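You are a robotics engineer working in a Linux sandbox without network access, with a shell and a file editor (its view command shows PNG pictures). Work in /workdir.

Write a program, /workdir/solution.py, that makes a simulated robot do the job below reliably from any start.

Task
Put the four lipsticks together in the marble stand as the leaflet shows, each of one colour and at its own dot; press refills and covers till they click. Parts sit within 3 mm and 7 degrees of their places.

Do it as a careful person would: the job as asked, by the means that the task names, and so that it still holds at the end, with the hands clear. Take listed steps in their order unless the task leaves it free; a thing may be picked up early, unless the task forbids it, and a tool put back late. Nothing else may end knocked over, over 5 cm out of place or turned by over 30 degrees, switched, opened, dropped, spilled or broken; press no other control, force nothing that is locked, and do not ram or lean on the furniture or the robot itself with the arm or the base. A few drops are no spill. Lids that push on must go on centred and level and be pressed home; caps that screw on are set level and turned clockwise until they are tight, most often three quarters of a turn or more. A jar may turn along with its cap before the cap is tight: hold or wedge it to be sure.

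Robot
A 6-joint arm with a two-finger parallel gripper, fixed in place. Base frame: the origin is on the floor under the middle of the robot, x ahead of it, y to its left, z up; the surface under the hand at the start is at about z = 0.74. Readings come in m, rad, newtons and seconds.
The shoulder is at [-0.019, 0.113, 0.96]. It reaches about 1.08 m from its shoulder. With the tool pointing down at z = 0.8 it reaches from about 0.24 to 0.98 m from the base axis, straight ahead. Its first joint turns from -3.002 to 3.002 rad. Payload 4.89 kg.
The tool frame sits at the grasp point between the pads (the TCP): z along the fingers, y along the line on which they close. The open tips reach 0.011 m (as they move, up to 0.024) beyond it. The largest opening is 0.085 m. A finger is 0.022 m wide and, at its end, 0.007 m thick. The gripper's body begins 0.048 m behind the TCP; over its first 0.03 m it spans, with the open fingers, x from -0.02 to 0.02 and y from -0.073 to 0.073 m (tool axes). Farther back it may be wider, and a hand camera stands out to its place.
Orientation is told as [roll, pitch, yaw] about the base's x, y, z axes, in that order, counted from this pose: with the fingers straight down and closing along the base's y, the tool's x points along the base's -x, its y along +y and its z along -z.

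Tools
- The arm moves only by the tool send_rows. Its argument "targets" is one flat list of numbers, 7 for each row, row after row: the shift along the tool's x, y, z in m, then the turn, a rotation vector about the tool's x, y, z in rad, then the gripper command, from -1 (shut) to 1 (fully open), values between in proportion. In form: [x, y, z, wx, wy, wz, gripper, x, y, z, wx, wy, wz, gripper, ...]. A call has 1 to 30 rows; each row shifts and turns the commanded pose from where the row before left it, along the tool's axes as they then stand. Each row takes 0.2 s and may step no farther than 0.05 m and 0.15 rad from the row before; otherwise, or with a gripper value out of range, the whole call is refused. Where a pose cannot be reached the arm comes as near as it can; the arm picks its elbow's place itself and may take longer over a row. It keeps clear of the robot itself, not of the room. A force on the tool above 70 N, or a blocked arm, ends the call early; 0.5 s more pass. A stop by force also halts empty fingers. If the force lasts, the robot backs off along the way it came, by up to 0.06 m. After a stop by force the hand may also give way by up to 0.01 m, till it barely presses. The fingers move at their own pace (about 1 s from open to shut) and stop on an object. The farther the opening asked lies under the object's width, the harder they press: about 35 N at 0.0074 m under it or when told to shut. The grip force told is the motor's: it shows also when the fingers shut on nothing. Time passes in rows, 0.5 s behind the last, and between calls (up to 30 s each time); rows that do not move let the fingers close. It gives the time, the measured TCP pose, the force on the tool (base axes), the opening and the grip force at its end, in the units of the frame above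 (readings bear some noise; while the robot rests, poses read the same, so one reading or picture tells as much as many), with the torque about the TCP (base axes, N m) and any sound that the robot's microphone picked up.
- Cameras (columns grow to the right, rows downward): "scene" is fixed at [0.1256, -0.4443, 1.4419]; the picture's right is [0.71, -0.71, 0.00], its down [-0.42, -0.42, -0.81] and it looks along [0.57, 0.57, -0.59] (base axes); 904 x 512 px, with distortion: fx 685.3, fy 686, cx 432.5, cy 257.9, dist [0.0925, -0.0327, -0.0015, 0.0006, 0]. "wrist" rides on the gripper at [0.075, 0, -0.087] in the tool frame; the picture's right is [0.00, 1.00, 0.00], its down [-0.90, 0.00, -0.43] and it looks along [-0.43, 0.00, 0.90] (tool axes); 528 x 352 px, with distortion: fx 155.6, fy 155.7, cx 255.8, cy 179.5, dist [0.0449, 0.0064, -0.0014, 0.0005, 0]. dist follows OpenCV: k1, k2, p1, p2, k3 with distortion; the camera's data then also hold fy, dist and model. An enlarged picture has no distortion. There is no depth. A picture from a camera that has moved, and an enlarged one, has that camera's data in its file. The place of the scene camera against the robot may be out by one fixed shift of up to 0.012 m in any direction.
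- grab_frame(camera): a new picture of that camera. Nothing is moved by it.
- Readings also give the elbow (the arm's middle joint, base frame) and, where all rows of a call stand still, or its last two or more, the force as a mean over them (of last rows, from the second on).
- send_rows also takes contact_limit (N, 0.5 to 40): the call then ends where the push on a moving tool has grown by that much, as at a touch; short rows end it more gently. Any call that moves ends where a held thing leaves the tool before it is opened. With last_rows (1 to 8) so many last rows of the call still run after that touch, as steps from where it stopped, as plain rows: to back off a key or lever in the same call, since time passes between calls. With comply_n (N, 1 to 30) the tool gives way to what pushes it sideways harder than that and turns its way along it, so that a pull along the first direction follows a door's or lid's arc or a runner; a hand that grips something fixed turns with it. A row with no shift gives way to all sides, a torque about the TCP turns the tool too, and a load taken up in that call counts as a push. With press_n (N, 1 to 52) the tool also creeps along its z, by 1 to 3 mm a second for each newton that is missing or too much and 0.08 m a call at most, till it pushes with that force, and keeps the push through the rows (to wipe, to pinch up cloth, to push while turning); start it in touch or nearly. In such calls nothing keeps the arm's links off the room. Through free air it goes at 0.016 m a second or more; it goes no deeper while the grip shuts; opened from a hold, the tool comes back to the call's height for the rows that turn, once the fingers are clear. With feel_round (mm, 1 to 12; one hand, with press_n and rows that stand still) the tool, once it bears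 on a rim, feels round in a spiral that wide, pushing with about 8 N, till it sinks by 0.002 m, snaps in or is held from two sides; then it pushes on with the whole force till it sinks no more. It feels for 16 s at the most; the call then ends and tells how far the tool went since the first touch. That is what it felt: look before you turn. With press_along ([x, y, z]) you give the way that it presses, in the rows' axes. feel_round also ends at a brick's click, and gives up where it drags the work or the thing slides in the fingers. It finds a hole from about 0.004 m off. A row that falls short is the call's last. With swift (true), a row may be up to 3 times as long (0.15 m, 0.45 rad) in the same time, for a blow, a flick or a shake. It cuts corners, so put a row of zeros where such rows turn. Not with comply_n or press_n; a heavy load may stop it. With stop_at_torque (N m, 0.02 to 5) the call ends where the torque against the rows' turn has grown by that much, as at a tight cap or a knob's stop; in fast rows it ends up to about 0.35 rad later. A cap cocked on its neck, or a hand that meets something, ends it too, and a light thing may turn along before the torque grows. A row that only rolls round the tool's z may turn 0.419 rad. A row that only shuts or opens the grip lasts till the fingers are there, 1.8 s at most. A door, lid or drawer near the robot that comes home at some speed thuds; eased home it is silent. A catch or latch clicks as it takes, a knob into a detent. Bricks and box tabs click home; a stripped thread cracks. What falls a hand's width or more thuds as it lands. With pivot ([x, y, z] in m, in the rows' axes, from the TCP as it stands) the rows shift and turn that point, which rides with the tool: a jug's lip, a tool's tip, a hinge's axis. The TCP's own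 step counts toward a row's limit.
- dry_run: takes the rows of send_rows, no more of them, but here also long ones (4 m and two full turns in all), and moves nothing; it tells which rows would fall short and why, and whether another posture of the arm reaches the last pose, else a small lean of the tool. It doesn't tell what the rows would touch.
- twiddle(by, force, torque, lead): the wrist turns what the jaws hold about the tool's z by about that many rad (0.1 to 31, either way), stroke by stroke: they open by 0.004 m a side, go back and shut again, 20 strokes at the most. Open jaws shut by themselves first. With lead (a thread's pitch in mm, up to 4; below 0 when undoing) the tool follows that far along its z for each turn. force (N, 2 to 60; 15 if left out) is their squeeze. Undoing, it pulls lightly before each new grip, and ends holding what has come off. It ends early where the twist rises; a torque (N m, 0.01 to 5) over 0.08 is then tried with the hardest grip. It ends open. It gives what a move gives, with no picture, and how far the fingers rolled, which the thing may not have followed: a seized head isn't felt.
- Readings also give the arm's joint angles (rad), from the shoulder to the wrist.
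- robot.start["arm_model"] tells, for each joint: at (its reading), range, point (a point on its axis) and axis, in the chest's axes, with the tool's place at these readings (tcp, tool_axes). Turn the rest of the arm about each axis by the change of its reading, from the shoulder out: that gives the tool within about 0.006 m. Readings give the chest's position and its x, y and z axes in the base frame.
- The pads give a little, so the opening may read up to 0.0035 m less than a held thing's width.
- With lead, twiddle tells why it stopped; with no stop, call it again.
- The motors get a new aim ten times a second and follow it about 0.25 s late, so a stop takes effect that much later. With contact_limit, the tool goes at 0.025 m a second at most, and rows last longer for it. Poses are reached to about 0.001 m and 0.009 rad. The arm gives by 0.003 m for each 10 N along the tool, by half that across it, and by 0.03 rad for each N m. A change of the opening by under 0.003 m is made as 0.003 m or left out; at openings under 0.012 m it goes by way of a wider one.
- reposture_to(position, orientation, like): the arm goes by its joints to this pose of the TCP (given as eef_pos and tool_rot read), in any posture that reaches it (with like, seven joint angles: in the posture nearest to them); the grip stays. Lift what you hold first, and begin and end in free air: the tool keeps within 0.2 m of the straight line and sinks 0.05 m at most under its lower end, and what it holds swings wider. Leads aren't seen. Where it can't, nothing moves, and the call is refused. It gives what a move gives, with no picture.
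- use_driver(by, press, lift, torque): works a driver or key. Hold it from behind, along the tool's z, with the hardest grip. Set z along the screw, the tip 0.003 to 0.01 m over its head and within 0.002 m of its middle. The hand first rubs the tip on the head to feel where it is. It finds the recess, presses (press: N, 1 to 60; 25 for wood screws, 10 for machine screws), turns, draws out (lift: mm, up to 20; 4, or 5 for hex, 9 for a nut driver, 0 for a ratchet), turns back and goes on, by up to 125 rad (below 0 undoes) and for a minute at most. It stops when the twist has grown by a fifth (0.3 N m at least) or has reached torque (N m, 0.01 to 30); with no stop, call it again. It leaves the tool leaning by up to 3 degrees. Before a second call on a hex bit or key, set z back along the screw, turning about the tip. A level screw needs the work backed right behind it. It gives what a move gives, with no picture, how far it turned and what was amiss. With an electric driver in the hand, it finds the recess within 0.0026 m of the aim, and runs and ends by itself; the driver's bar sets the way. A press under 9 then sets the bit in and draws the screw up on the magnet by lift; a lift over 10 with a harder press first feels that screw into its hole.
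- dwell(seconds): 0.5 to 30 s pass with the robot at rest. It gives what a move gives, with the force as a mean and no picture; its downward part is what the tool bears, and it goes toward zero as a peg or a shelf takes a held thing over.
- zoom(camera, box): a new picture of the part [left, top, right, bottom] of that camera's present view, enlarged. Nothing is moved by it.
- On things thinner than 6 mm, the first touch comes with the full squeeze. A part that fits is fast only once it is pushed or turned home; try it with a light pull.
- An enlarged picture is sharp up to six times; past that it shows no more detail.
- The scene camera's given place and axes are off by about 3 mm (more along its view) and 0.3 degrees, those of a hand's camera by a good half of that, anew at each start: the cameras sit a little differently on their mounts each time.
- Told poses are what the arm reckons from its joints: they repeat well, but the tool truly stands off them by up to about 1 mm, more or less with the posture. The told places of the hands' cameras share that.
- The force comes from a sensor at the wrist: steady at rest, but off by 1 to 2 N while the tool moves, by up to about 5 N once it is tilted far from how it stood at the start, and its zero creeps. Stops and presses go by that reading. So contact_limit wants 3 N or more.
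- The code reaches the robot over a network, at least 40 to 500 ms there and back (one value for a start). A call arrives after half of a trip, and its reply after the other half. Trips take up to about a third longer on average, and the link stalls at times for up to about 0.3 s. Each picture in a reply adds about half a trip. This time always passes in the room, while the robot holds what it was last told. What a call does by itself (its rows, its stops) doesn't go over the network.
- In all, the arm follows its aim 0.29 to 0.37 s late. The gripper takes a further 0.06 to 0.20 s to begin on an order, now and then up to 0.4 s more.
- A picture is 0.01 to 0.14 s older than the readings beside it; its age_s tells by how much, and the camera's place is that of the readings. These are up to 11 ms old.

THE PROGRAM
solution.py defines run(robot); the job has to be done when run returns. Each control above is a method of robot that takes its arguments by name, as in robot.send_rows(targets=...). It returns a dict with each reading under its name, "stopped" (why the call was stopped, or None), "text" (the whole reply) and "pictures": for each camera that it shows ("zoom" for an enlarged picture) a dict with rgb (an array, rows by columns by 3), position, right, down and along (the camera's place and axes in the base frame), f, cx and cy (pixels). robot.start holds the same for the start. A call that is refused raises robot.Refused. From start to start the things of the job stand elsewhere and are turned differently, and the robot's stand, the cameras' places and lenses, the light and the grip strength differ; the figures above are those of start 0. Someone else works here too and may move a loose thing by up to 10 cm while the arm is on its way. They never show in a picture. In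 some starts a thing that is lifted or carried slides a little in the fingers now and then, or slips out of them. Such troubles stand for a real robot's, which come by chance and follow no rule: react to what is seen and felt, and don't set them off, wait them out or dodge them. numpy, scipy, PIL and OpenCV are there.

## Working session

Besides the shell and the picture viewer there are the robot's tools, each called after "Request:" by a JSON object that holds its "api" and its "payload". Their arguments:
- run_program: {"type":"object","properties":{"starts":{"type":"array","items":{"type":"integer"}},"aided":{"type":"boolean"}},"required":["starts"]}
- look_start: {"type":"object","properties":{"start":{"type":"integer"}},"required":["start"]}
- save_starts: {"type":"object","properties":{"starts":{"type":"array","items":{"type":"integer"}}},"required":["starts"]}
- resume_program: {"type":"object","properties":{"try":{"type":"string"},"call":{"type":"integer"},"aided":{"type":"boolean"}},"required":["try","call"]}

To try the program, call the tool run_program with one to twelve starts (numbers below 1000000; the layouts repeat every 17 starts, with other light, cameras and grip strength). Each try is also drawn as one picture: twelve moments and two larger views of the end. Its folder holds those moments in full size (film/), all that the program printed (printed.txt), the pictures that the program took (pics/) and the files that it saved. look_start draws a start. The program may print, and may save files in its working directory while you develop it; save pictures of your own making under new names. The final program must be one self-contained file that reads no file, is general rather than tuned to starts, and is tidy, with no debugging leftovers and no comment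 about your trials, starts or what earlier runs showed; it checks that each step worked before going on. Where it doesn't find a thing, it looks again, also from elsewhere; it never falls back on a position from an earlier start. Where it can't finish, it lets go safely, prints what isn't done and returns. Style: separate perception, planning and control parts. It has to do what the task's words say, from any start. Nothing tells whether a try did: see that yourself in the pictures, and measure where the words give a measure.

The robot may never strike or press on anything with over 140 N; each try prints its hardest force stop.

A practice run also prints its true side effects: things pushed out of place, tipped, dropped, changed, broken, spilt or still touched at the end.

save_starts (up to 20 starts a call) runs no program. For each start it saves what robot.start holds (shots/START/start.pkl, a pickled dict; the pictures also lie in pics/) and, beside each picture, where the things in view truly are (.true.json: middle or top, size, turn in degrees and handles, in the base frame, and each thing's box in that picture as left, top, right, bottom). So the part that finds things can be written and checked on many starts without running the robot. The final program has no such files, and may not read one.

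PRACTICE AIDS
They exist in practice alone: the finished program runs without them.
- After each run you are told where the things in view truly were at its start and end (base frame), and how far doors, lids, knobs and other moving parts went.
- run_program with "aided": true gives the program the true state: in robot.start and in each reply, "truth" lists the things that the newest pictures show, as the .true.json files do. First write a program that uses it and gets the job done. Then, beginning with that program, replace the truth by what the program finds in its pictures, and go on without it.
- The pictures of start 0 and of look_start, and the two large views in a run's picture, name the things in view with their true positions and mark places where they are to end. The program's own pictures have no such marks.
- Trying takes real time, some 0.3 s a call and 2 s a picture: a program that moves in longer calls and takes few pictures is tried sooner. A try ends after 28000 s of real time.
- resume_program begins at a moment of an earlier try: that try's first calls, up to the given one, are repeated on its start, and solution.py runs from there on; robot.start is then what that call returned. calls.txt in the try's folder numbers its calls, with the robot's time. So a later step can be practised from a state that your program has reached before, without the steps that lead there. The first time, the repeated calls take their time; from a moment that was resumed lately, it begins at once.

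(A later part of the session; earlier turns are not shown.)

Request:
{"api": "run_program", "payload": {"starts": [9]}}

```text
start 9: the program ran to its end; ended at 391 s after 241 calls; force stops 0; side effects: none; picture: runs/012_start9/film.png
truly, at the start (base frame, m): lipstick case middle [0.714, 0.58, 0.766], turned -88.0 degrees; lipstick case middle [0.544, 0.585, 0.766], turned 175.0 degrees; lipstick case middle [0.556, 0.297, 0.766], turned 26.0 degrees; lipstick case middle [0.54, 0.371, 0.766], turned 14.0 degrees; lipstick refill middle [0.67, 0.521, 0.781], turned -90.0 degrees; lipstick cover middle [0.537, 0.15, 0.758], turned 96.0 degrees; lipstick refill middle [0.753, 0.217, 0.749], turned 35.0 degrees; lipstick cover middle [0.702, 0.031, 0.758], turned -111.0 degrees; lipstick refill middle [0.789, 0.506, 0.749], turned -9.0 degrees; lipstick cover middle [0.608, -0.187, 0.751], turned 90.0 degrees; lipstick refill middle [0.746, 0.163, 0.749], turned 159.0 degrees; lipstick cover middle [0.5, 0.05, 0.751], turned 66.0 degrees; lipstick stand middle [0.622, 0.265, 0.761], turned -90.0 degrees; lipstick work board middle [0.625, 0.265, 0.75], turned -90.0 degrees
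truly, at the end (base frame, m): lipstick case middle [0.632, 0.338, 0.776], turned -9.0 degrees; lipstick case middle [0.632, 0.289, 0.776], turned -84.0 degrees; lipstick case middle [0.556, 0.297, 0.766], turned 26.0 degrees; lipstick case middle [0.54, 0.371, 0.766], turned 14.0 degrees; lipstick cover middle [0.632, 0.338, 0.818], turned 81.0 degrees; lipstick cover middle [0.632, 0.289, 0.818], turned -122.0 degrees; lipstick refill middle [0.789, 0.506, 0.749], turned -9.0 degrees; lipstick refill middle [0.746, 0.163, 0.749], turned 159.0 degrees; lipstick cover middle [0.5, 0.05, 0.751], turned 66.0 degrees; lipstick stand middle [0.623, 0.265, 0.761], turned -90.0 degrees; lipstick work board middle [0.625, 0.265, 0.75], turned -90.0 degrees; lipstick leaflet middle [0.88, 0.265, 0.873], turned -90.0 degrees
30 z 1.6 xy [-0.8  0.2] F [-2.1  0.8 26.6] None 0.0167 []
  held end [-2.32 -0.13  8.03] [ 0.4 22.6] 0.71 0.0167
   open z 10.1 xy [-0.9 -0.1] F [0.  0.5 1. ] None 0.0236 []
('cover', 'red') look [ 0.2  -0.18  0.2 ] [0.2 1. ] 0.96 settle [-0.05 -0.03 -0.  ] [ 0.4 -0.6]
  grip 45 A 0.5
  down None [ 0.16  0.02 -0.06] [0.1 0.4] [-1.35  0.91  0.6 ]
  shut 0.0209 23.9 [-1.42  0.88  0.75] [ 0.23  0.01 -0.13] [0.1 0.4]
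  held lift [ 0.89 -0.12 -0.44] [ 0.2 -1. ] 1.0 0.0209
  held hover [ 0.97 -0.16 -0.35] [0.1 0.3] 0.91 0.0209
  stand [0.2  0.23 0.05] [0. 0.] 0.86
  over [ 1.09 -0.77  0.7 ] [-0.1 -0. ] [-0.63  0.56 -1.15]
  over [ 0.39  0.03 -0.3 ] [-0.1 -0. ] [-0.61  0.31 -1.15]
   insert z 21.8 xy [-0.5 -1.1] F [-0.1  0.2  1.4] stopped in row 16: the force on the tool changed by as much as was asked; the commanded pose now lies on the row's line, as far along as the tool got 0.0209 []
   press 6 z 21.5 xy [-0.1 -0.9] F [-0.7 -0.5  6.3] None 0.0209 []
   press 12 z 21.2 xy [ 0.1 -0.5] F [-1.1 -1.  11.5] None 0.0209 []
   press 18 z 20.2 xy [ 0.5 -0.8] F [-2.7 -2.7 17.5] None 0.0209 []
   press 24 z 19.9 xy [ 0.6 -0.4] F [-3.5 -3.2 23.5] None 0.0209 []
   press 30 z 12.7 xy [0.4 0.7] F [-2.5 -1.4 24.1] None 0.0209 []
  held end [ 1.03 -0.01  3.29] [0.1 2. ] 0.7 0.0209
   open z 16.4 xy [0.3 0.9] F [0.3 0.8 0.5] None 0.0281 []
('cover', 'pink') look [-0.18  0.2  -0.1 ] [-0.  -0.4] 0.98 settle [-0.01 -0.01 -0.  ] [-0.2  0.2]
  grip 60 A 0.9
  down None [-0.18  0.41 -0.43] [0.3 0. ] [-0.44  0.4   0.55]
  shut 0.0209 23.8 [-0.6   0.29  0.89] [-0.15  0.5  -0.42] [ 0.2 -0.1]
  held lift [-0.06 -0.14 -0.69] [ 0.2 -0.4] 0.95 0.0209
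  held hover [ 1.4  -0.1  -0.34] [0.2 0.9] 0.89 0.0209
  stand [0.76 0.42 0.23] [-0.  0.] 0.96
  over [0.15 0.32 0.19] [-0.2  0. ] [0.78 1.13 0.53]
  over [-0.06 -0.21  0.29] [0.3 0. ] [0.51 1.2  0.5 ]
   insert z 22.3 xy [0.9 0.2] F [ 0.5 -0.1  1. ] stopped in row 16: the force on the tool changed by as much as was asked; the commanded pose now lies on the row's line, as far along as the tool got 0.0209 []
   press 6 z 22.0 xy [0.8 0.1] F [0.5 0.  4.4] None 0.0209 []
   press 12 z 21.8 xy [0.7 0.4] F [ 0.2 -0.   9.9] None 0.0209 []
   press 18 z 20.7 xy [0.7 0.5] F [ 0.   0.1 15.6] None 0.0209 []
   press 24 z 20.6 xy [0.8 0.6] F [-0.2 -0.2 21.8] None 0.0209 []
   press 30 z 17.4 xy [0.7 0.6] F [ 0.   0.6 25.5] None 0.0205 []
  held end [-2.67 -0.15  0.17] [ 0.3 -1.4] 0.66 0.0205
   open z 18.0 xy [0.6 0.5] F [-0.2 -0.2 -0.4] None 0.0281 []
```

```bash
cd /workdir && head -64 runs/012_start9/printed.txt | sed 's/stopped in row \([0-9]*\): the force on the tool changed.*got/CONTACT\1/' | cut -c1-420
```

```text
calibration [0.626  0.2641 0.7385] [-1.8 -1.5 -0.6] 0.988 {'red': 3, 'pink': 2, 'orange': 1, 'purple': 0}
('case', 'red') look [-0.04 -0.74 -0.07] [-0.1  0.1] 0.94 settle [0.04 0.04 0.07] [ 0.1 -0.1]
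  grip 45 A 0.7
  down None [ 0.17 -0.57  0.01] [ 0.2 -0.2] [-0.22  0.32 -0.8 ]
  shut 0.0205 23.8 [-0.06  0.35 -0.47] [ 0.   -0.43 -0.11] [ 0.2 -0.2]
  held lift [-3.4  -0.27 -2.23] [ 0.2 13.7] 0.73 0.0205
  held hover [ 0.18 -0.14 -0.22] [ 0.2 -1. ] 0.67 0.0205
  stand [-0.01  0.32  0.27] [-0.1  0. ] 0.97
  over [-0.19  0.08  1.34] [ 0.2 -0. ] [ 0.64  1.04 -0.03]
  over [-0.2  -0.21  0.41] [-0.3  0.1] [0.57 1.31 0.12]
   insert z -0.2 xy [-0.2 -0.4] F [-0.7 -0.1  0.8] CONTACT5 0.0205 []
t: 110.1
eef_pos: [0.6202, 0.325, 0.8173]
tool_rot: [-0.019, -1.012, 0.808]
wrist_force: [-0.1, 1.2, 0.9]
torque: [-0.12, 0.15, 0.0]
gripper_width: 0.0205
gripper_force: 24.3
joint angles: [0.108, 0.806, 0.0, 2.175, 3.876, 1.011, -0.414]
elbow: [0.364, 0.04, 1.2541]
joints allow a turn about the tool's z of: [3.316, -2.618]
chest position: [0.0, 0.0001, 0.9601]
chest axes: [[1.0, 0.0, 0.0], [0.0, 1.0, 0.0], [0.0, 0.0, 1.0]]
CONTACT5
   press 6 z -0.3 xy [-0. -0.] F [-2.6 -0.9  4.4] None 0.0205 []
   press 12 z -1.4 xy [-0.7 -0.5] F [-2.8 -1.8 10.5] None 0.0205 []
  held end [ 2.32 -0.23  0.1 ] [ 1.  10.8] 0.84 0.0205
   open z -1.5 xy [-0.5 -0.6] F [-0.2 -0.3  0.5] None 0.0281 []
('case', 'pink') look [ 0.26 -0.51 -0.47] [-0.2  0. ] 0.99 settle [0.   0.05 0.47] [ 0.2 -0. ]
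  grip 45 A 0.7
  down None [ 0.02 -0.08 -0.98] [0.3 0.1] [0.09 0.45 0.11]
  shut 0.0209 23.9 [0.01 0.39 0.22] [-0.03 -0.14 -0.92] [0.3 0.1]
  held lift [0.22 0.03 1.01] [ 0.4 -0.6] 0.97 0.0209
  held hover [-0.57 -0.1   0.03] [0.3 0.7] 1.0 0.0209
  stand [-0.04  0.57 -0.25] [-0.1  0. ] 0.97
  over [0.86 0.65 1.69] [-0.2 -0.1] [-0.74  0.93  0.79]
  over [ 1.01 -0.33 -0.5 ] [ 0.2 -0.3] [-0.88  0.48  0.89]
   insert z 0.2 xy [-0.3  0.1] F [-0.2  0.5 -0.3] CONTACT5 0.0209 []
   press 6 z -4.7 xy [-0.2  0.2] F [-1.1  0.4  0.5] None 0.0209 []
   press 12 z -15.0 xy [-0.5  0.4] F [-1.   0.6  3.6] None 0.0209 []
  held end [ 0.42 -0.06  0.6 ] [ 0.3 -2.4] 0.46 0.0209
   open z -14.2 xy [-0.4  0.3] F [0.1 0.8 0.8] None 0.0281 []
('refill', 'red') look [-0.46 -0.56  0.45] [-0.1 -0.7] 0.99 settle [-0.39  0.03 -0.45] [0.1 0.7]
  grip 30 A 0.2
  down None [ 0.25 -0.24 -0.11] [-0.2  0.3] [0.4  0.16 0.42]
  shut 0.0167 24.1 [0.45 0.12 0.52] [ 0.2  -0.16 -0.08] [-0.2  0.3]
  held lift [ 1.   -0.21  0.71] [ 0.1 -0.6] 0.96 0.0167
  held hover [-0.66 -0.21  0.38] [ 0.  -0.2] 0.98 0.0167
  stand [ 0.14  0.59 -0.16] [-0.1  0. ] 0.95
  over [-0.33 -2.18  5.27] [-0.5 -0.1] [ 1.32  3.01 10.7 ]
  over [-0.08 -2.08  2.96] [-0.6 -0. ] [ 4.61  7.07 17.58]
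   insert z 23.3 xy [1.6 2.5] F [ -5.   -6.7 -17. ] CONTACT4 0.0171 []
   press 6 z 20.2 xy [3.  2.8] F [ -5.2  -6.6 -13.6] None 0.0167 []
   press 12 z 19.9 xy [3.1 2.8] F [-5.1 -6.1 -7.1] None 0.0167 []
   press 18 z 19.8 xy [3.6 3.1] F [-4.8 -6.2 -1.2] None 0.0167 []
   press 24 z 19.5 xy [4.6 3.4] F [-4.8 -6.6  4.7] None 0.0167 []
   press 30 z 15.1 xy [4.6 3.4] F [-4.9 -6.4  7.9] None 0.0167 []
  held end [ 2.2  -0.31 -0.28] [ 0.4 -5.3] 0.64 0.0167
   open z 15.5 xy [4.6 3.2] F [ -5.6  -6.8 -16.6] None 0.0236 []
('refill', 'pink') look [1.33 1.25 1.26] [ 3.1 -1.6] 0.95 settle [ 0.07 -0.08 -0.01] [-1.  -0.9]
  grip 75 B 1.7
  down None [0.4  0.07 0.51] [ 0.3 -0.1] [ 0.   -0.39 -0.35]
  shut 0.0167 23.6 [-0.2  -0.39 -0.18] [0.21 0.1  0.36] [0.3 0.4]
  held lift [ 0.36 -0.33 -0.06] [-0.   0.7] 0.91 0.0167
```

```bash
cd /workdir && ls . src exp my runs && wc -l src/*.py && sed -n 60,200p runs/012_start9/printed.txt | cut -c1-400
```

```text
.:
dev.py
exp
my
pics
py
runs
sheet.py
shots
solution.py
src
start0

exp:
core0.py
e1.py
e2.py
e3.py
e4.py
e5.py
e6.py
util.py

my:
a.png
b.png
boards.pkl
c.py
c2.py
dims.py
found.pkl
g.py
hard.py
lf.py
lf2.py
lf3.py
meas.py
meas2.py
mkboards.py
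mkrooms.py
p1.txt
p2.txt
prof.py
s.py
sheet0.png
sheet1.png
sheet2.png
sheet3.png
t_board.py
t_find.py
t_plan.py
train.py
v.py
z.py

runs:
002_start0
003_start0
004_start0
005_start2
006_start2
007_start1
008_start0
008_start1
008_start2
008_start3
008_start4
008_start5
008_start6
008_start7
008_start8
009_start10
009_start11
009_start12
009_start13
009_start14
009_start15
009_start16
009_start9
010_start9
011_start15
012_start9

src:
00_head.py
10_models.py
20_views.py
30_parts.py
40_arm.py
50_grasp.py
60_hand.py
70_task.py
  151 src/00_head.py
  249 src/10_models.py
  226 src/20_views.py
  225 src/30_parts.py
  142 src/40_arm.py
  175 src/50_grasp.py
   64 src/60_hand.py
   74 src/70_task.py
 1306 total
('refill', 'pink') look [1.33 1.25 1.26] [ 3.1 -1.6] 0.95 settle [ 0.07 -0.08 -0.01] [-1.  -0.9]
  grip 75 B 1.7
  down None [0.4  0.07 0.51] [ 0.3 -0.1] [ 0.   -0.39 -0.35]
  shut 0.0167 23.6 [-0.2  -0.39 -0.18] [0.21 0.1  0.36] [0.3 0.4]
  held lift [ 0.36 -0.33 -0.06] [-0.   0.7] 0.91 0.0167
  held hover [-0.15 -0.32 -0.26] [ 0. -0.] 0.96 0.0167
  stand [ 0.65 -0.18 -0.19] [ 0. -0.] 0.59
  over [-0.66 -0.25  0.1 ] [-0.3  0.2] [-0.71  2.03  1.78]
  over [-0.4   0.05  0.16] [ 0.3 -0.3] [-0.92  1.61  1.63]
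   insert z 7.7 xy [-0.6 -0.3] F [ 0.1  0.1 -0.4] stopped in row 11: the force on the tool changed by as much as was asked; the commanded pose now lies on the row's line, as far along as the tool got 0.0167 []
   press 6 z 4.0 xy [-1.  0.] F [-0.2  0.  -0.2] None 0.0167 []
   press 12 z 3.3 xy [-0.8  0.5] F [-1.2 -0.4  7.9] None 0.0167 []
   press 18 z 1.8 xy [-1.1  0.4] F [-1.1  0.4 13.7] None 0.0167 []
   press 24 z 1.8 xy [-0.9  0.3] F [-1.4  0.7 21.2] None 0.0167 []
   press 30 z 1.6 xy [-0.8  0.2] F [-2.1  0.8 26.6] None 0.0167 []
  held end [-2.32 -0.13  8.03] [ 0.4 22.6] 0.71 0.0167
   open z 10.1 xy [-0.9 -0.1] F [0.  0.5 1. ] None 0.0236 []
('cover', 'red') look [ 0.2  -0.18  0.2 ] [0.2 1. ] 0.96 settle [-0.05 -0.03 -0.  ] [ 0.4 -0.6]
  grip 45 A 0.5
  down None [ 0.16  0.02 -0.06] [0.1 0.4] [-1.35  0.91  0.6 ]
  shut 0.0209 23.9 [-1.42  0.88  0.75] [ 0.23  0.01 -0.13] [0.1 0.4]
  held lift [ 0.89 -0.12 -0.44] [ 0.2 -1. ] 1.0 0.0209
  held hover [ 0.97 -0.16 -0.35] [0.1 0.3] 0.91 0.0209
  stand [0.2  0.23 0.05] [0. 0.] 0.86
  over [ 1.09 -0.77  0.7 ] [-0.1 -0. ] [-0.63  0.56 -1.15]
  over [ 0.39  0.03 -0.3 ] [-0.1 -0. ] [-0.61  0.31 -1.15]
   insert z 21.8 xy [-0.5 -1.1] F [-0.1  0.2  1.4] stopped in row 16: the force on the tool changed by as much as was asked; the commanded pose now lies on the row's line, as far along as the tool got 0.0209 []
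   press 6 z 21.5 xy [-0.1 -0.9] F [-0.7 -0.5  6.3] None 0.0209 []
   press 12 z 21.2 xy [ 0.1 -0.5] F [-1.1 -1.  11.5] None 0.0209 []
   press 18 z 20.2 xy [ 0.5 -0.8] F [-2.7 -2.7 17.5] None 0.0209 []
   press 24 z 19.9 xy [ 0.6 -0.4] F [-3.5 -3.2 23.5] None 0.0209 []
   press 30 z 12.7 xy [0.4 0.7] F [-2.5 -1.4 24.1] None 0.0209 []
  held end [ 1.03 -0.01  3.29] [0.1 2. ] 0.7 0.0209
   open z 16.4 xy [0.3 0.9] F [0.3 0.8 0.5] None 0.0281 []
('cover', 'pink') look [-0.18  0.2  -0.1 ] [-0.  -0.4] 0.98 settle [-0.01 -0.01 -0.  ] [-0.2  0.2]
  grip 60 A 0.9
  down None [-0.18  0.41 -0.43] [0.3 0. ] [-0.44  0.4   0.55]
  shut 0.0209 23.8 [-0.6   0.29  0.89] [-0.15  0.5  -0.42] [ 0.2 -0.1]
  held lift [-0.06 -0.14 -0.69] [ 0.2 -0.4] 0.95 0.0209
  held hover [ 1.4  -0.1  -0.34] [0.2 0.9] 0.89 0.0209
  stand [0.76 0.42 0.23] [-0.  0.] 0.96
  over [0.15 0.32 0.19] [-0.2  0. ] [0.78 1.13 0.53]
  over [-0.06 -0.21  0.29] [0.3 0. ] [0.51 1.2  0.5 ]
   insert z 22.3 xy [0.9 0.2] F [ 0.5 -0.1  1. ] stopped in row 16: the force on the tool changed by as much as was asked; the commanded pose now lies on the row's line, as far along as the tool got 0.0209 []
   press 6 z 22.0 xy [0.8 0.1] F [0.5 0.  4.4] None 0.0209 []
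   press 12 z 21.8 xy [0.7 0.4] F [ 0.2 -0.   9.9] None 0.0209 []
   press 18 z 20.7 xy [0.7 0.5] F [ 0.   0.1 15.6] None 0.0209 []
   press 24 z 20.6 xy [0.8 0.6] F [-0.2 -0.2 21.8] None 0.0209 []
   press 30 z 17.4 xy [0.7 0.6] F [ 0.   0.6 25.5] None 0.0205 []
  held end [-2.67 -0.15  0.17] [ 0.3 -1.4] 0.66 0.0205
   open z 18.0 xy [0.6 0.5] F [-0.2 -0.2 -0.4] None 0.0281 []
```

```bash
cd /workdir && cat src/00_head.py src/10_models.py
```

```text
"""Put four lipsticks together in the marble stand: cases, then refills, then covers.

Sections: geometry, models, perception, planning, control, task.
Lengths are in metres.  A pose is a 4 x 4 matrix in the base frame.  A part's own
frame has its origin at the end that goes down in the stand and its z pointing up.
"""
import itertools
from dataclasses import dataclass, field

import cv2
import numpy as np
from scipy.ndimage import gaussian_filter1d
from scipy.spatial.transform import Rotation

# ======================================================================== geometry

MM = 1e-3
DEG = np.pi / 180
X_AXIS, Y_AXIS, UP = np.eye(3)
TOOL_DOWN = np.diag([-1.0, 1.0, -1.0])


def norm(v):
    return np.linalg.norm(v, axis=-1)


def dot(a, b):
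    return np.sum(a * b, axis=-1)


def unit(v):
    v = np.asarray(v, float)
    return v / np.maximum(norm(v), 1e-12)[..., None]


def turn(vector):
    """Rotation matrix of a rotation vector."""
    return Rotation.from_rotvec(vector).as_matrix()


def turn_vector(rotation):
    return Rotation.from_matrix(rotation).as_rotvec()


def angle_between(a, b):
    return np.arccos(np.clip(dot(unit(a), unit(b)), -1, 1))


def turn_onto(a, b):
    """The smallest rotation that takes direction a to direction b."""
    axis = np.cross(a, b)
    if norm(axis) < 1e-9:
        axis = np.cross(a, [0.6, 0.48, 0.64])
    return turn(unit(axis) * angle_between(a, b))


def heading(angle):
    return np.stack([np.cos(angle), np.sin(angle), np.zeros_like(angle)], axis=-1)


def frame(rotation=np.eye(3), position=(0, 0, 0)):
    rotation, position = np.asarray(rotation), np.asarray(position)
    pose = np.zeros(np.broadcast_shapes(rotation.shape[:-2], position.shape[:-1]) + (4, 4))
    pose[..., :3, :3], pose[..., :3, 3], pose[..., 3, 3] = rotation, position, 1
    return pose


def axis_frame(axis, position, towards=(0.6, 0.48, 0.64)):
    """A pose with its z along the axis and its x as near as can be to `towards`."""
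    z = unit(axis)
    y = unit(np.cross(z, towards))
    return frame(np.stack([np.cross(y, z), y, z], axis=-1), position)


def invert(pose):
    back = np.swapaxes(pose[..., :3, :3], -1, -2)
    return frame(back, -(back @ pose[..., :3, 3:])[..., 0])


def apply(pose, points):
    return np.asarray(points) @ pose[:3, :3].T + pose[:3, 3]


def apply_each(poses, points):
    """Every pose applied to every point: (poses, points, 3)."""
    return points @ np.swapaxes(poses[:, :3, :3], 1, 2) + poses[:, None, :3, 3]


def shifted(pose, shift):
    return frame(pose[..., :3, :3], pose[..., :3, 3] + shift)


def twisted(pose, twist):
    """The pose after a small shift and turn along its own axes."""
    return pose @ frame(turn(twist[3:]), twist[:3])


def grid(*axes):
    return np.array(list(itertools.product(*axes)), float)


class Box:
    """A box between two corners, given in the axes of a pose."""

    def __init__(self, pose, low, high):
        low, high = np.asarray(low, float), np.asarray(high, float)
        self.pose = pose @ frame(position=(low + high) / 2)
        self.half = (high - low) / 2

    def distance(self, points):
        out = np.abs((points - self.pose[:3, 3]) @ self.pose[:3, :3]) - self.half
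        return norm(np.maximum(out, 0)) + np.minimum(out.max(axis=-1), 0)

    def corners(self):
        return apply(self.pose, grid(*[(-h, h) for h in self.half]))

    def entry(self, origin, rays):
        """How far each ray from the origin goes before it meets the box."""
        start, rays = apply(invert(self.pose), origin), rays @ self.pose[:3, :3] + 1e-9
        first, second = (-self.half - start) / rays, (self.half - start) / rays
        near, far = np.minimum(first, second).max(axis=-1), np.maximum(first, second).min(axis=-1)
        return np.where((near < far) & (near > 0), near, np.inf)


class Cylinder:
    """A cylinder round the z axis of a pose."""

    def __init__(self, pose, low, high, radius):
        self.pose = pose @ frame(position=UP * (low + high) / 2)
        self.half, self.radius = (high - low) / 2, radius

    def distance(self, points):
        local = (points - self.pose[:3, 3]) @ self.pose[:3, :3]
        side, end = norm(local[..., :2]) - self.radius, np.abs(local[..., 2]) - self.half
        return np.hypot(np.maximum(side, 0), np.maximum(end, 0)) + np.minimum(np.maximum(side, end), 0)

    def corners(self):
        rim = self.radius * heading(np.arange(0, 360, 15) * DEG)
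        return apply(self.pose, np.vstack([rim - UP * self.half, rim + UP * self.half]))


def distance_to(solids, points):
    """Signed distance from each point to the nearest solid."""
    nearest = np.full(points.shape[:-1], 1.0)
    for solid in solids:
        np.minimum(nearest, solid.distance(points), out=nearest)
    return nearest


def solids_near(solids, point, reach):
    return [solid for solid in solids if solid.distance(point) < reach]


# ========================================================================== models
# Shapes only.  Where things are is measured in every run.

def circle_outline(centre, radius, count=32):
    """Points and tangents of a level circle."""
    angles = np.linspace(0, 2 * np.pi, count, endpoint=False)
    return centre + radius * heading(angles), heading(angles + np.pi / 2)


def line_outline(start, end, count=12):
    start, end = np.asarray(start, float), np.asarray(end, float)
    return np.linspace(start, end, count + 2)[1:-1], np.tile(unit(end - start), (count, 1))


def polygon_outline(corners, count=12):
    return joined(line_outline(a, b, count) for a, b in zip(corners, np.roll(corners, -1, axis=0)))


def top_outline(block):
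    (x0, y0, _), (x1, y1, z) = block
    return polygon_outline(np.array([(x0, y0, z), (x1, y0, z), (x1, y1, z), (x0, y1, z)]))


def joined(outlines):
    return tuple(np.vstack(column) for column in zip(*outlines))


# The board's frame: origin on the table under its middle, x towards the leaflet.
BOARD = np.array([(-90, -350, 0), (90, 350, 8)]) * MM
WIDE_TRAY = np.array([(-67, 123, 0), (67, 335, 19.8)]) * MM
NARROW_TRAY = np.array([(-22, -335, 0), (22, -123, 19.8)]) * MM
TRAY_HOLES = [(np.array([x, side * (148 + 54 * k), 19.8]) * MM, radius * MM)
              for x, side, radius in ((-45, 1, 11.5), (45, 1, 7.3), (0, -1, 11.5)) for k in range(4)]
TRAY_HOLE_FLOOR = 11 * MM
BOARD_OUTLINE = joined([top_outline(WIDE_TRAY), top_outline(NARROW_TRAY)]
                       + [circle_outline(*hole) for hole in TRAY_HOLES])
DESK = np.array([(-430, -655, -40), (360, 660, 0)]) * MM      # walls rise at its +x and -y edges
DESK_HEIGHT = 0.74

STAND = np.array([(-36, -97, 8), (30, 97, 34)]) * MM
STAND_HOLES = np.array([(6, y, 34) for y in (-72, -24, 24, 72)]) * MM
STAND_HOLE_DEPTH = 17 * MM
STAND_DOTS = np.array([(-21, y, 34) for y in (-72, -24, 24, 72)]) * MM
STAND_OUTLINE = joined([top_outline(STAND)] + [circle_outline(c, 11 * MM) for c in STAND_HOLES]
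                       + [circle_outline(c, 7.2 * MM) for c in STAND_DOTS])

COLOURS = ("red", "pink", "orange", "purple")
PAINT, GOLD, BLACK = range(3)


class Shape:
    """A turned part.  Its profile runs from the middle of the lower end to that of the upper one,
    as rows of height, radius and the material that follows."""

    def __init__(self, profile, bodies, rims, creases, grip):
        profile = np.array(profile, float)
        self.corners, self.materials = profile[:, :2] * MM, profile[:-1, 2].astype(int)
        self.bodies = np.array(bodies) * MM
        self.length, self.radius = self.bodies[:, 1:].max(axis=0)
        rise, flare = unit(np.diff(self.corners, axis=0)).T
        self.normals = np.column_stack([rise, -flare])
        self.rims, self.creases, self.grip = rims, creases, np.array(grip) * MM
        broad = np.nonzero(norm(np.diff(self.corners, axis=0)) > 1.9 * MM)[0]
        self.skin = [np.concatenate(column) for column in zip(*map(self.band_samples, broad))]

    def band_samples(self, band):
        """Points, normals scaled by area, and materials on the part of a band that can face along x."""
        first, last = self.corners[band:band + 2]
        outward, upward = self.normals[band]
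        rings = int(np.ceil(norm(last - first) / (4.5 * MM)))
        angles = np.arcsin(np.linspace(-0.8, 0.8, 5)) if abs(upward) < 0.3 else np.arange(0, 360, 45) * DEG
        shares = 0.4 / np.cos(angles) if abs(upward) < 0.3 else np.full(8, 45 * DEG)
        heights, radii = (first + (last - first) * (np.arange(rings)[:, None] + 0.5) / rings).T[..., None, None]
        areas = radii * shares[:, None] * norm(last - first) / rings
        points, normals = radii * heading(angles) + heights * UP, areas * (outward * heading(angles) + upward * UP)
        return points.reshape(-1, 3), normals.reshape(-1, 3), np.full(rings * len(angles), self.materials[band])

    def outline(self, eye):
        """Points and tangents of the edges that show from a place in the part's frame."""
        bearing, lines = np.arctan2(eye[1], eye[0]), []
        for (low, radius), (high, other) in zip(self.corners, self.corners[1:]):
            if radius == other and high - low > 10 * MM and norm(eye[:2]) > 2 * radius:
                for side in (1, -1):
                    foot = radius * heading(bearing + side * np.arccos(radius / norm(eye[:2])))
                    lines.append(line_outline(foot + UP * low, foot + UP * high, int((high - low) / (1.5 * MM))))
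        for corner in self.rims + self.creases:
            height, radius = self.corners[corner]
            points, tangents = circle_outline(UP * height, radius, 40)
            sight = unit(eye - points)
            facing = np.column_stack([dot(sight[:, :2], points[:, :2]) / radius, sight[:, 2]])
            facing = facing @ self.normals[corner - 1:corner + 1].T
            shown = (facing.max(axis=1) > 0.1) & ((corner in self.creases) | (facing.min(axis=1) < 0))
            lines.append((points[shown], tangents[shown]))
        points, tangents = joined(lines)
        sights = points[:, None] + unit(eye - points)[:, None] * np.arange(2, 50, 2)[:, None] * MM
        girth = np.interp(sights[..., 2], *self.corners.T, left=0, right=0)
        shown = (norm(sights[..., :2]) > girth - 0.3 * MM).all(axis=1)
        return points[shown], tangents[shown]


SHAPES = {
    "case": Shape([(0, 0, PAINT), (0, 9.3, PAINT), (1.2, 10.5, PAINT), (32.25, 10.5, GOLD), (35.7, 10.5, GOLD),
                   (36, 10.2, GOLD), (36, 7, PAINT), (36, 0, 0)],
                  bodies=[(0, 36, 10.5)], rims=(1, 2, 4, 5), creases=(3,), grip=(1, 36)),
    "refill": Shape([(0, 0, BLACK), (0, 5.2, BLACK), (1.4, 6.5, BLACK), (18, 6.5, GOLD), (18, 8.5, GOLD), (40.4, 8.5, GOLD),
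                     (42, 7, GOLD), (42, 6, PAINT), (51, 6, PAINT), (60, 0, 0)],
                    bodies=[(0, 18, 6.5), (18, 42, 8.5), (42, 60, 6)], rims=(1, 2, 4, 5, 6), creases=(), grip=(18, 40.5)),
    "cover": Shape([(0, 0, PAINT), (0, 10.25, PAINT), (0.45, 10.6, GOLD), (3.05, 10.6, PAINT), (3.15, 10.5, PAINT),
                    (47, 10.5, PAINT), (48, 9.5, PAINT), (48, 0, 0)],
                   bodies=[(0, 48, 10.5)], rims=(1, 5, 6), creases=(2, 3), grip=(0, 47)),
}
# Heights of a part's lower end over the stand's top: as it meets what takes it, and when it is home.
ENTRY = {"case": 0, "refill": 36 * MM - STAND_HOLE_DEPTH, "cover": 60 * MM - STAND_HOLE_DEPTH}
HOME = {"case": -STAND_HOLE_DEPTH, "refill": 18 * MM - STAND_HOLE_DEPTH, "cover": 36 * MM - STAND_HOLE_DEPTH}


@dataclass
class Part:
    kind: str
    colour: str
    pose: np.ndarray

    @property
    def shape(self):
        return SHAPES[self.kind]

    @property
    def axis(self):
        return self.pose[:3, 2]

    @property
    def middle(self):
        return self.pose[:3, 3] + self.axis * self.shape.length / 2

    def at(self, pose):
        return Part(self.kind, self.colour, pose)

    def spine(self, count=7):
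        return apply(self.pose, np.linspace(0.1, 0.9, count)[:, None] * UP * self.shape.length)

    def solids(self):
        return [Cylinder(self.pose, *body) for body in self.shape.bodies]

    def corners(self):
        return np.vstack([solid.corners() for solid in self.solids()])


# The arm: link lengths and joint ranges, from the shoulder out.
UPPER_ARM, FOREARM, WRIST_OFFSET, WRIST_LINK, HAND_LENGTH = 0.425, 0.392, 0.134, 0.100, 0.242
JOINT_LOW = np.array([-2.9, -1.5, 0.22, -0.9, 0.45, -2.93])
JOINT_HIGH = np.array([2.9, 1.9, 2.7, 4.5, 2.7, 2.93])
FULL_OPENING = 85 * MM
PAD_HALF_WIDTH, PAD_THICKNESS, PAD_LENGTH = 11 * MM, 7 * MM, 37.5 * MM


def tip_reach(opening):
    """How far the finger tips stand beyond the TCP; they swing forward as they close."""
    sideways = 37.5 * MM - (FULL_OPENING - opening) / 2
    return np.sqrt((57 * MM) ** 2 - sideways ** 2) - 32.5 * MM


def finger_blocks(opening):
    """Corner pairs, in the tool frame, of the boxes that make up both fingers."""
    inner, tip = opening / 2, tip_reach(opening)
    blocks = np.array([[(-11, 0, -37.5), (11, 7, 0)],
                       [(-7.5, 7, -40), (7.5, 14, -6.5)],
                       [(-14, 2, -50), (14, 15, -38)],
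                       [(-14, 15, -60), (14, 34, -44)]]) * MM + (0, inner, tip)
    mirrored = blocks * (1, -1, 1)
    mirrored[:, :, 1] = mirrored[:, ::-1, 1]
    return np.vstack([blocks, mirrored])


def hand_balls(opening):
    """Centres and radii, in the tool frame, of balls that cover the hand behind the fingers."""
    knuckle = np.array([0, opening / 2 + 26 * MM, tip_reach(opening) - 52 * MM])
    elbow = np.array([0, 60 * MM + opening / 15, -70 * MM - opening / 6])
    links = np.linspace(knuckle, elbow, 5)[1:]
    balls = [(*centre * (1, side, 1), 15 * MM) for centre in links for side in (1, -1)]
    palm = [(0, y, z, 21) for y in (-24, 0, 24) for z in (-52, -72, -90)]
    barrel = [(x, y, z, 22) for x, y in ((20, 0), (-20, 0), (0, 20), (0, -20)) for z in (-118, -140)]
    flange = [(0, 0, z, 42) for z in (-165, -200, -240, -265)]
    camera = [(x, y, z, 14) for x, z in ((74, -99), (86, -94), (88, -108), (58, -112)) for y in (-7, 7)]
    side_box = [(-45, y, z, 14) for y in (-8, 8) for z in (-93, -112)]
    balls = np.vstack([balls, np.array(palm + barrel + flange + camera + side_box) * MM])
    return balls[:, :3], balls[:, 3]


def surface_points(low, high, step):
    """Points spread over the faces of a box."""
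    counts = np.maximum(np.ceil((high - low) / step).astype(int) + 1, 2)
    points = grid(*[np.linspace(a, b, n) for a, b, n in zip(low, high, counts)])
    return points[(np.isclose(points, low) | np.isclose(points, high)).any(axis=1)]


# The leaflet leans back from the middle of its lower edge; the basket stands round its middle.
LEAFLET_SHEET = frame(turn(Y_AXIS * 30 * DEG), UP * 3 * MM)
LEAFLET = np.array([(-0.5, -211, -6), (60, 211, 300)]) * MM
LEAFLET_OUTLINE = polygon_outline(apply(LEAFLET_SHEET, np.array(
    [(0, -210, 3), (0, 210, 3), (0, 210, 297), (0, -210, 297)]) * MM), 24)
BASKET = np.array([(-158, -99.5, 0), (158, 99.5, 81)]) * MM
BASKET_LOAD = np.array([(-140, -75, 0), (140, 105, 140)]) * MM
BASKET_OUTLINE = joined(line_outline(np.array(start) * MM, np.array(end) * MM, 24) for start, end in (
    ((-120, -100, 80), (120, -100, 80)), ((-120, -96.5, 0), (120, -96.5, 0)),
    ((-158, -70, 80), (-158, 60, 80)), ((158, -70, 80), (158, 60, 80))))


@dataclass
class Room:
    """What is known of the work place."""
    board: np.ndarray
    stand: np.ndarray
    leaflet: np.ndarray
    basket: np.ndarray
    parts: dict = field(default_factory=dict)

    @classmethod
    def around(cls, board):
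        """A first guess, to start looking from: the leaflet behind the board and the basket beyond its end."""
        return cls(board, board.copy(), board @ frame(position=X_AXIS * 0.15), board @ frame(position=Y_AXIS * 0.55))

    def furniture(self):
        (x0, y0, _), (x1, y1, _) = DESK
        walls = [((x1, y0, 0), (x1 + 1, y1 + 1, 2)), ((x0 - 1, y0 - 1, 0), (x1, y0, 2))]
        desks = [((x0, y0, -0.5), (x1, y1 + 1, 0)), ((-0.15, y1, 0), (x1, y1 + 1, 0.16))]
        return ([Box(self.board, *block) for block in walls + desks + [BOARD, WIDE_TRAY, NARROW_TRAY]]
                + [Box(self.stand, *STAND)] + self.bystanders())

    def bystanders(self):
        return [Box(self.leaflet @ LEAFLET_SHEET, *LEAFLET), Box(self.basket, *BASKET), Box(self.basket, *BASKET_LOAD)]

    def floor(self, points):
        """Height of the level top under each point."""
        height = np.full(points.shape[:-1], self.board[2, 3])
        for pose, (low, high) in ((self.board, BOARD), (self.board, WIDE_TRAY), (self.board, NARROW_TRAY), (self.stand, STAND)):
            local = apply(invert(pose), points)[..., :2]
            height[np.all((local > low[:2]) & (local < high[:2]), axis=-1)] = pose[2, 3] + high[2]
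        return height

    def holes(self):
        """Middles of the floors of the holes in the trays and in the stand."""
        trays = np.array([centre * (1, 1, 0) + UP * TRAY_HOLE_FLOOR for centre, _ in TRAY_HOLES])
        return np.vstack([apply(self.board, trays), apply(self.stand, STAND_HOLES - UP * STAND_HOLE_DEPTH)])

    def solids(self, without=()):
        return self.furniture() + [solid for key, part in self.parts.items() if key not in without
                                   for solid in part.solids()]
```

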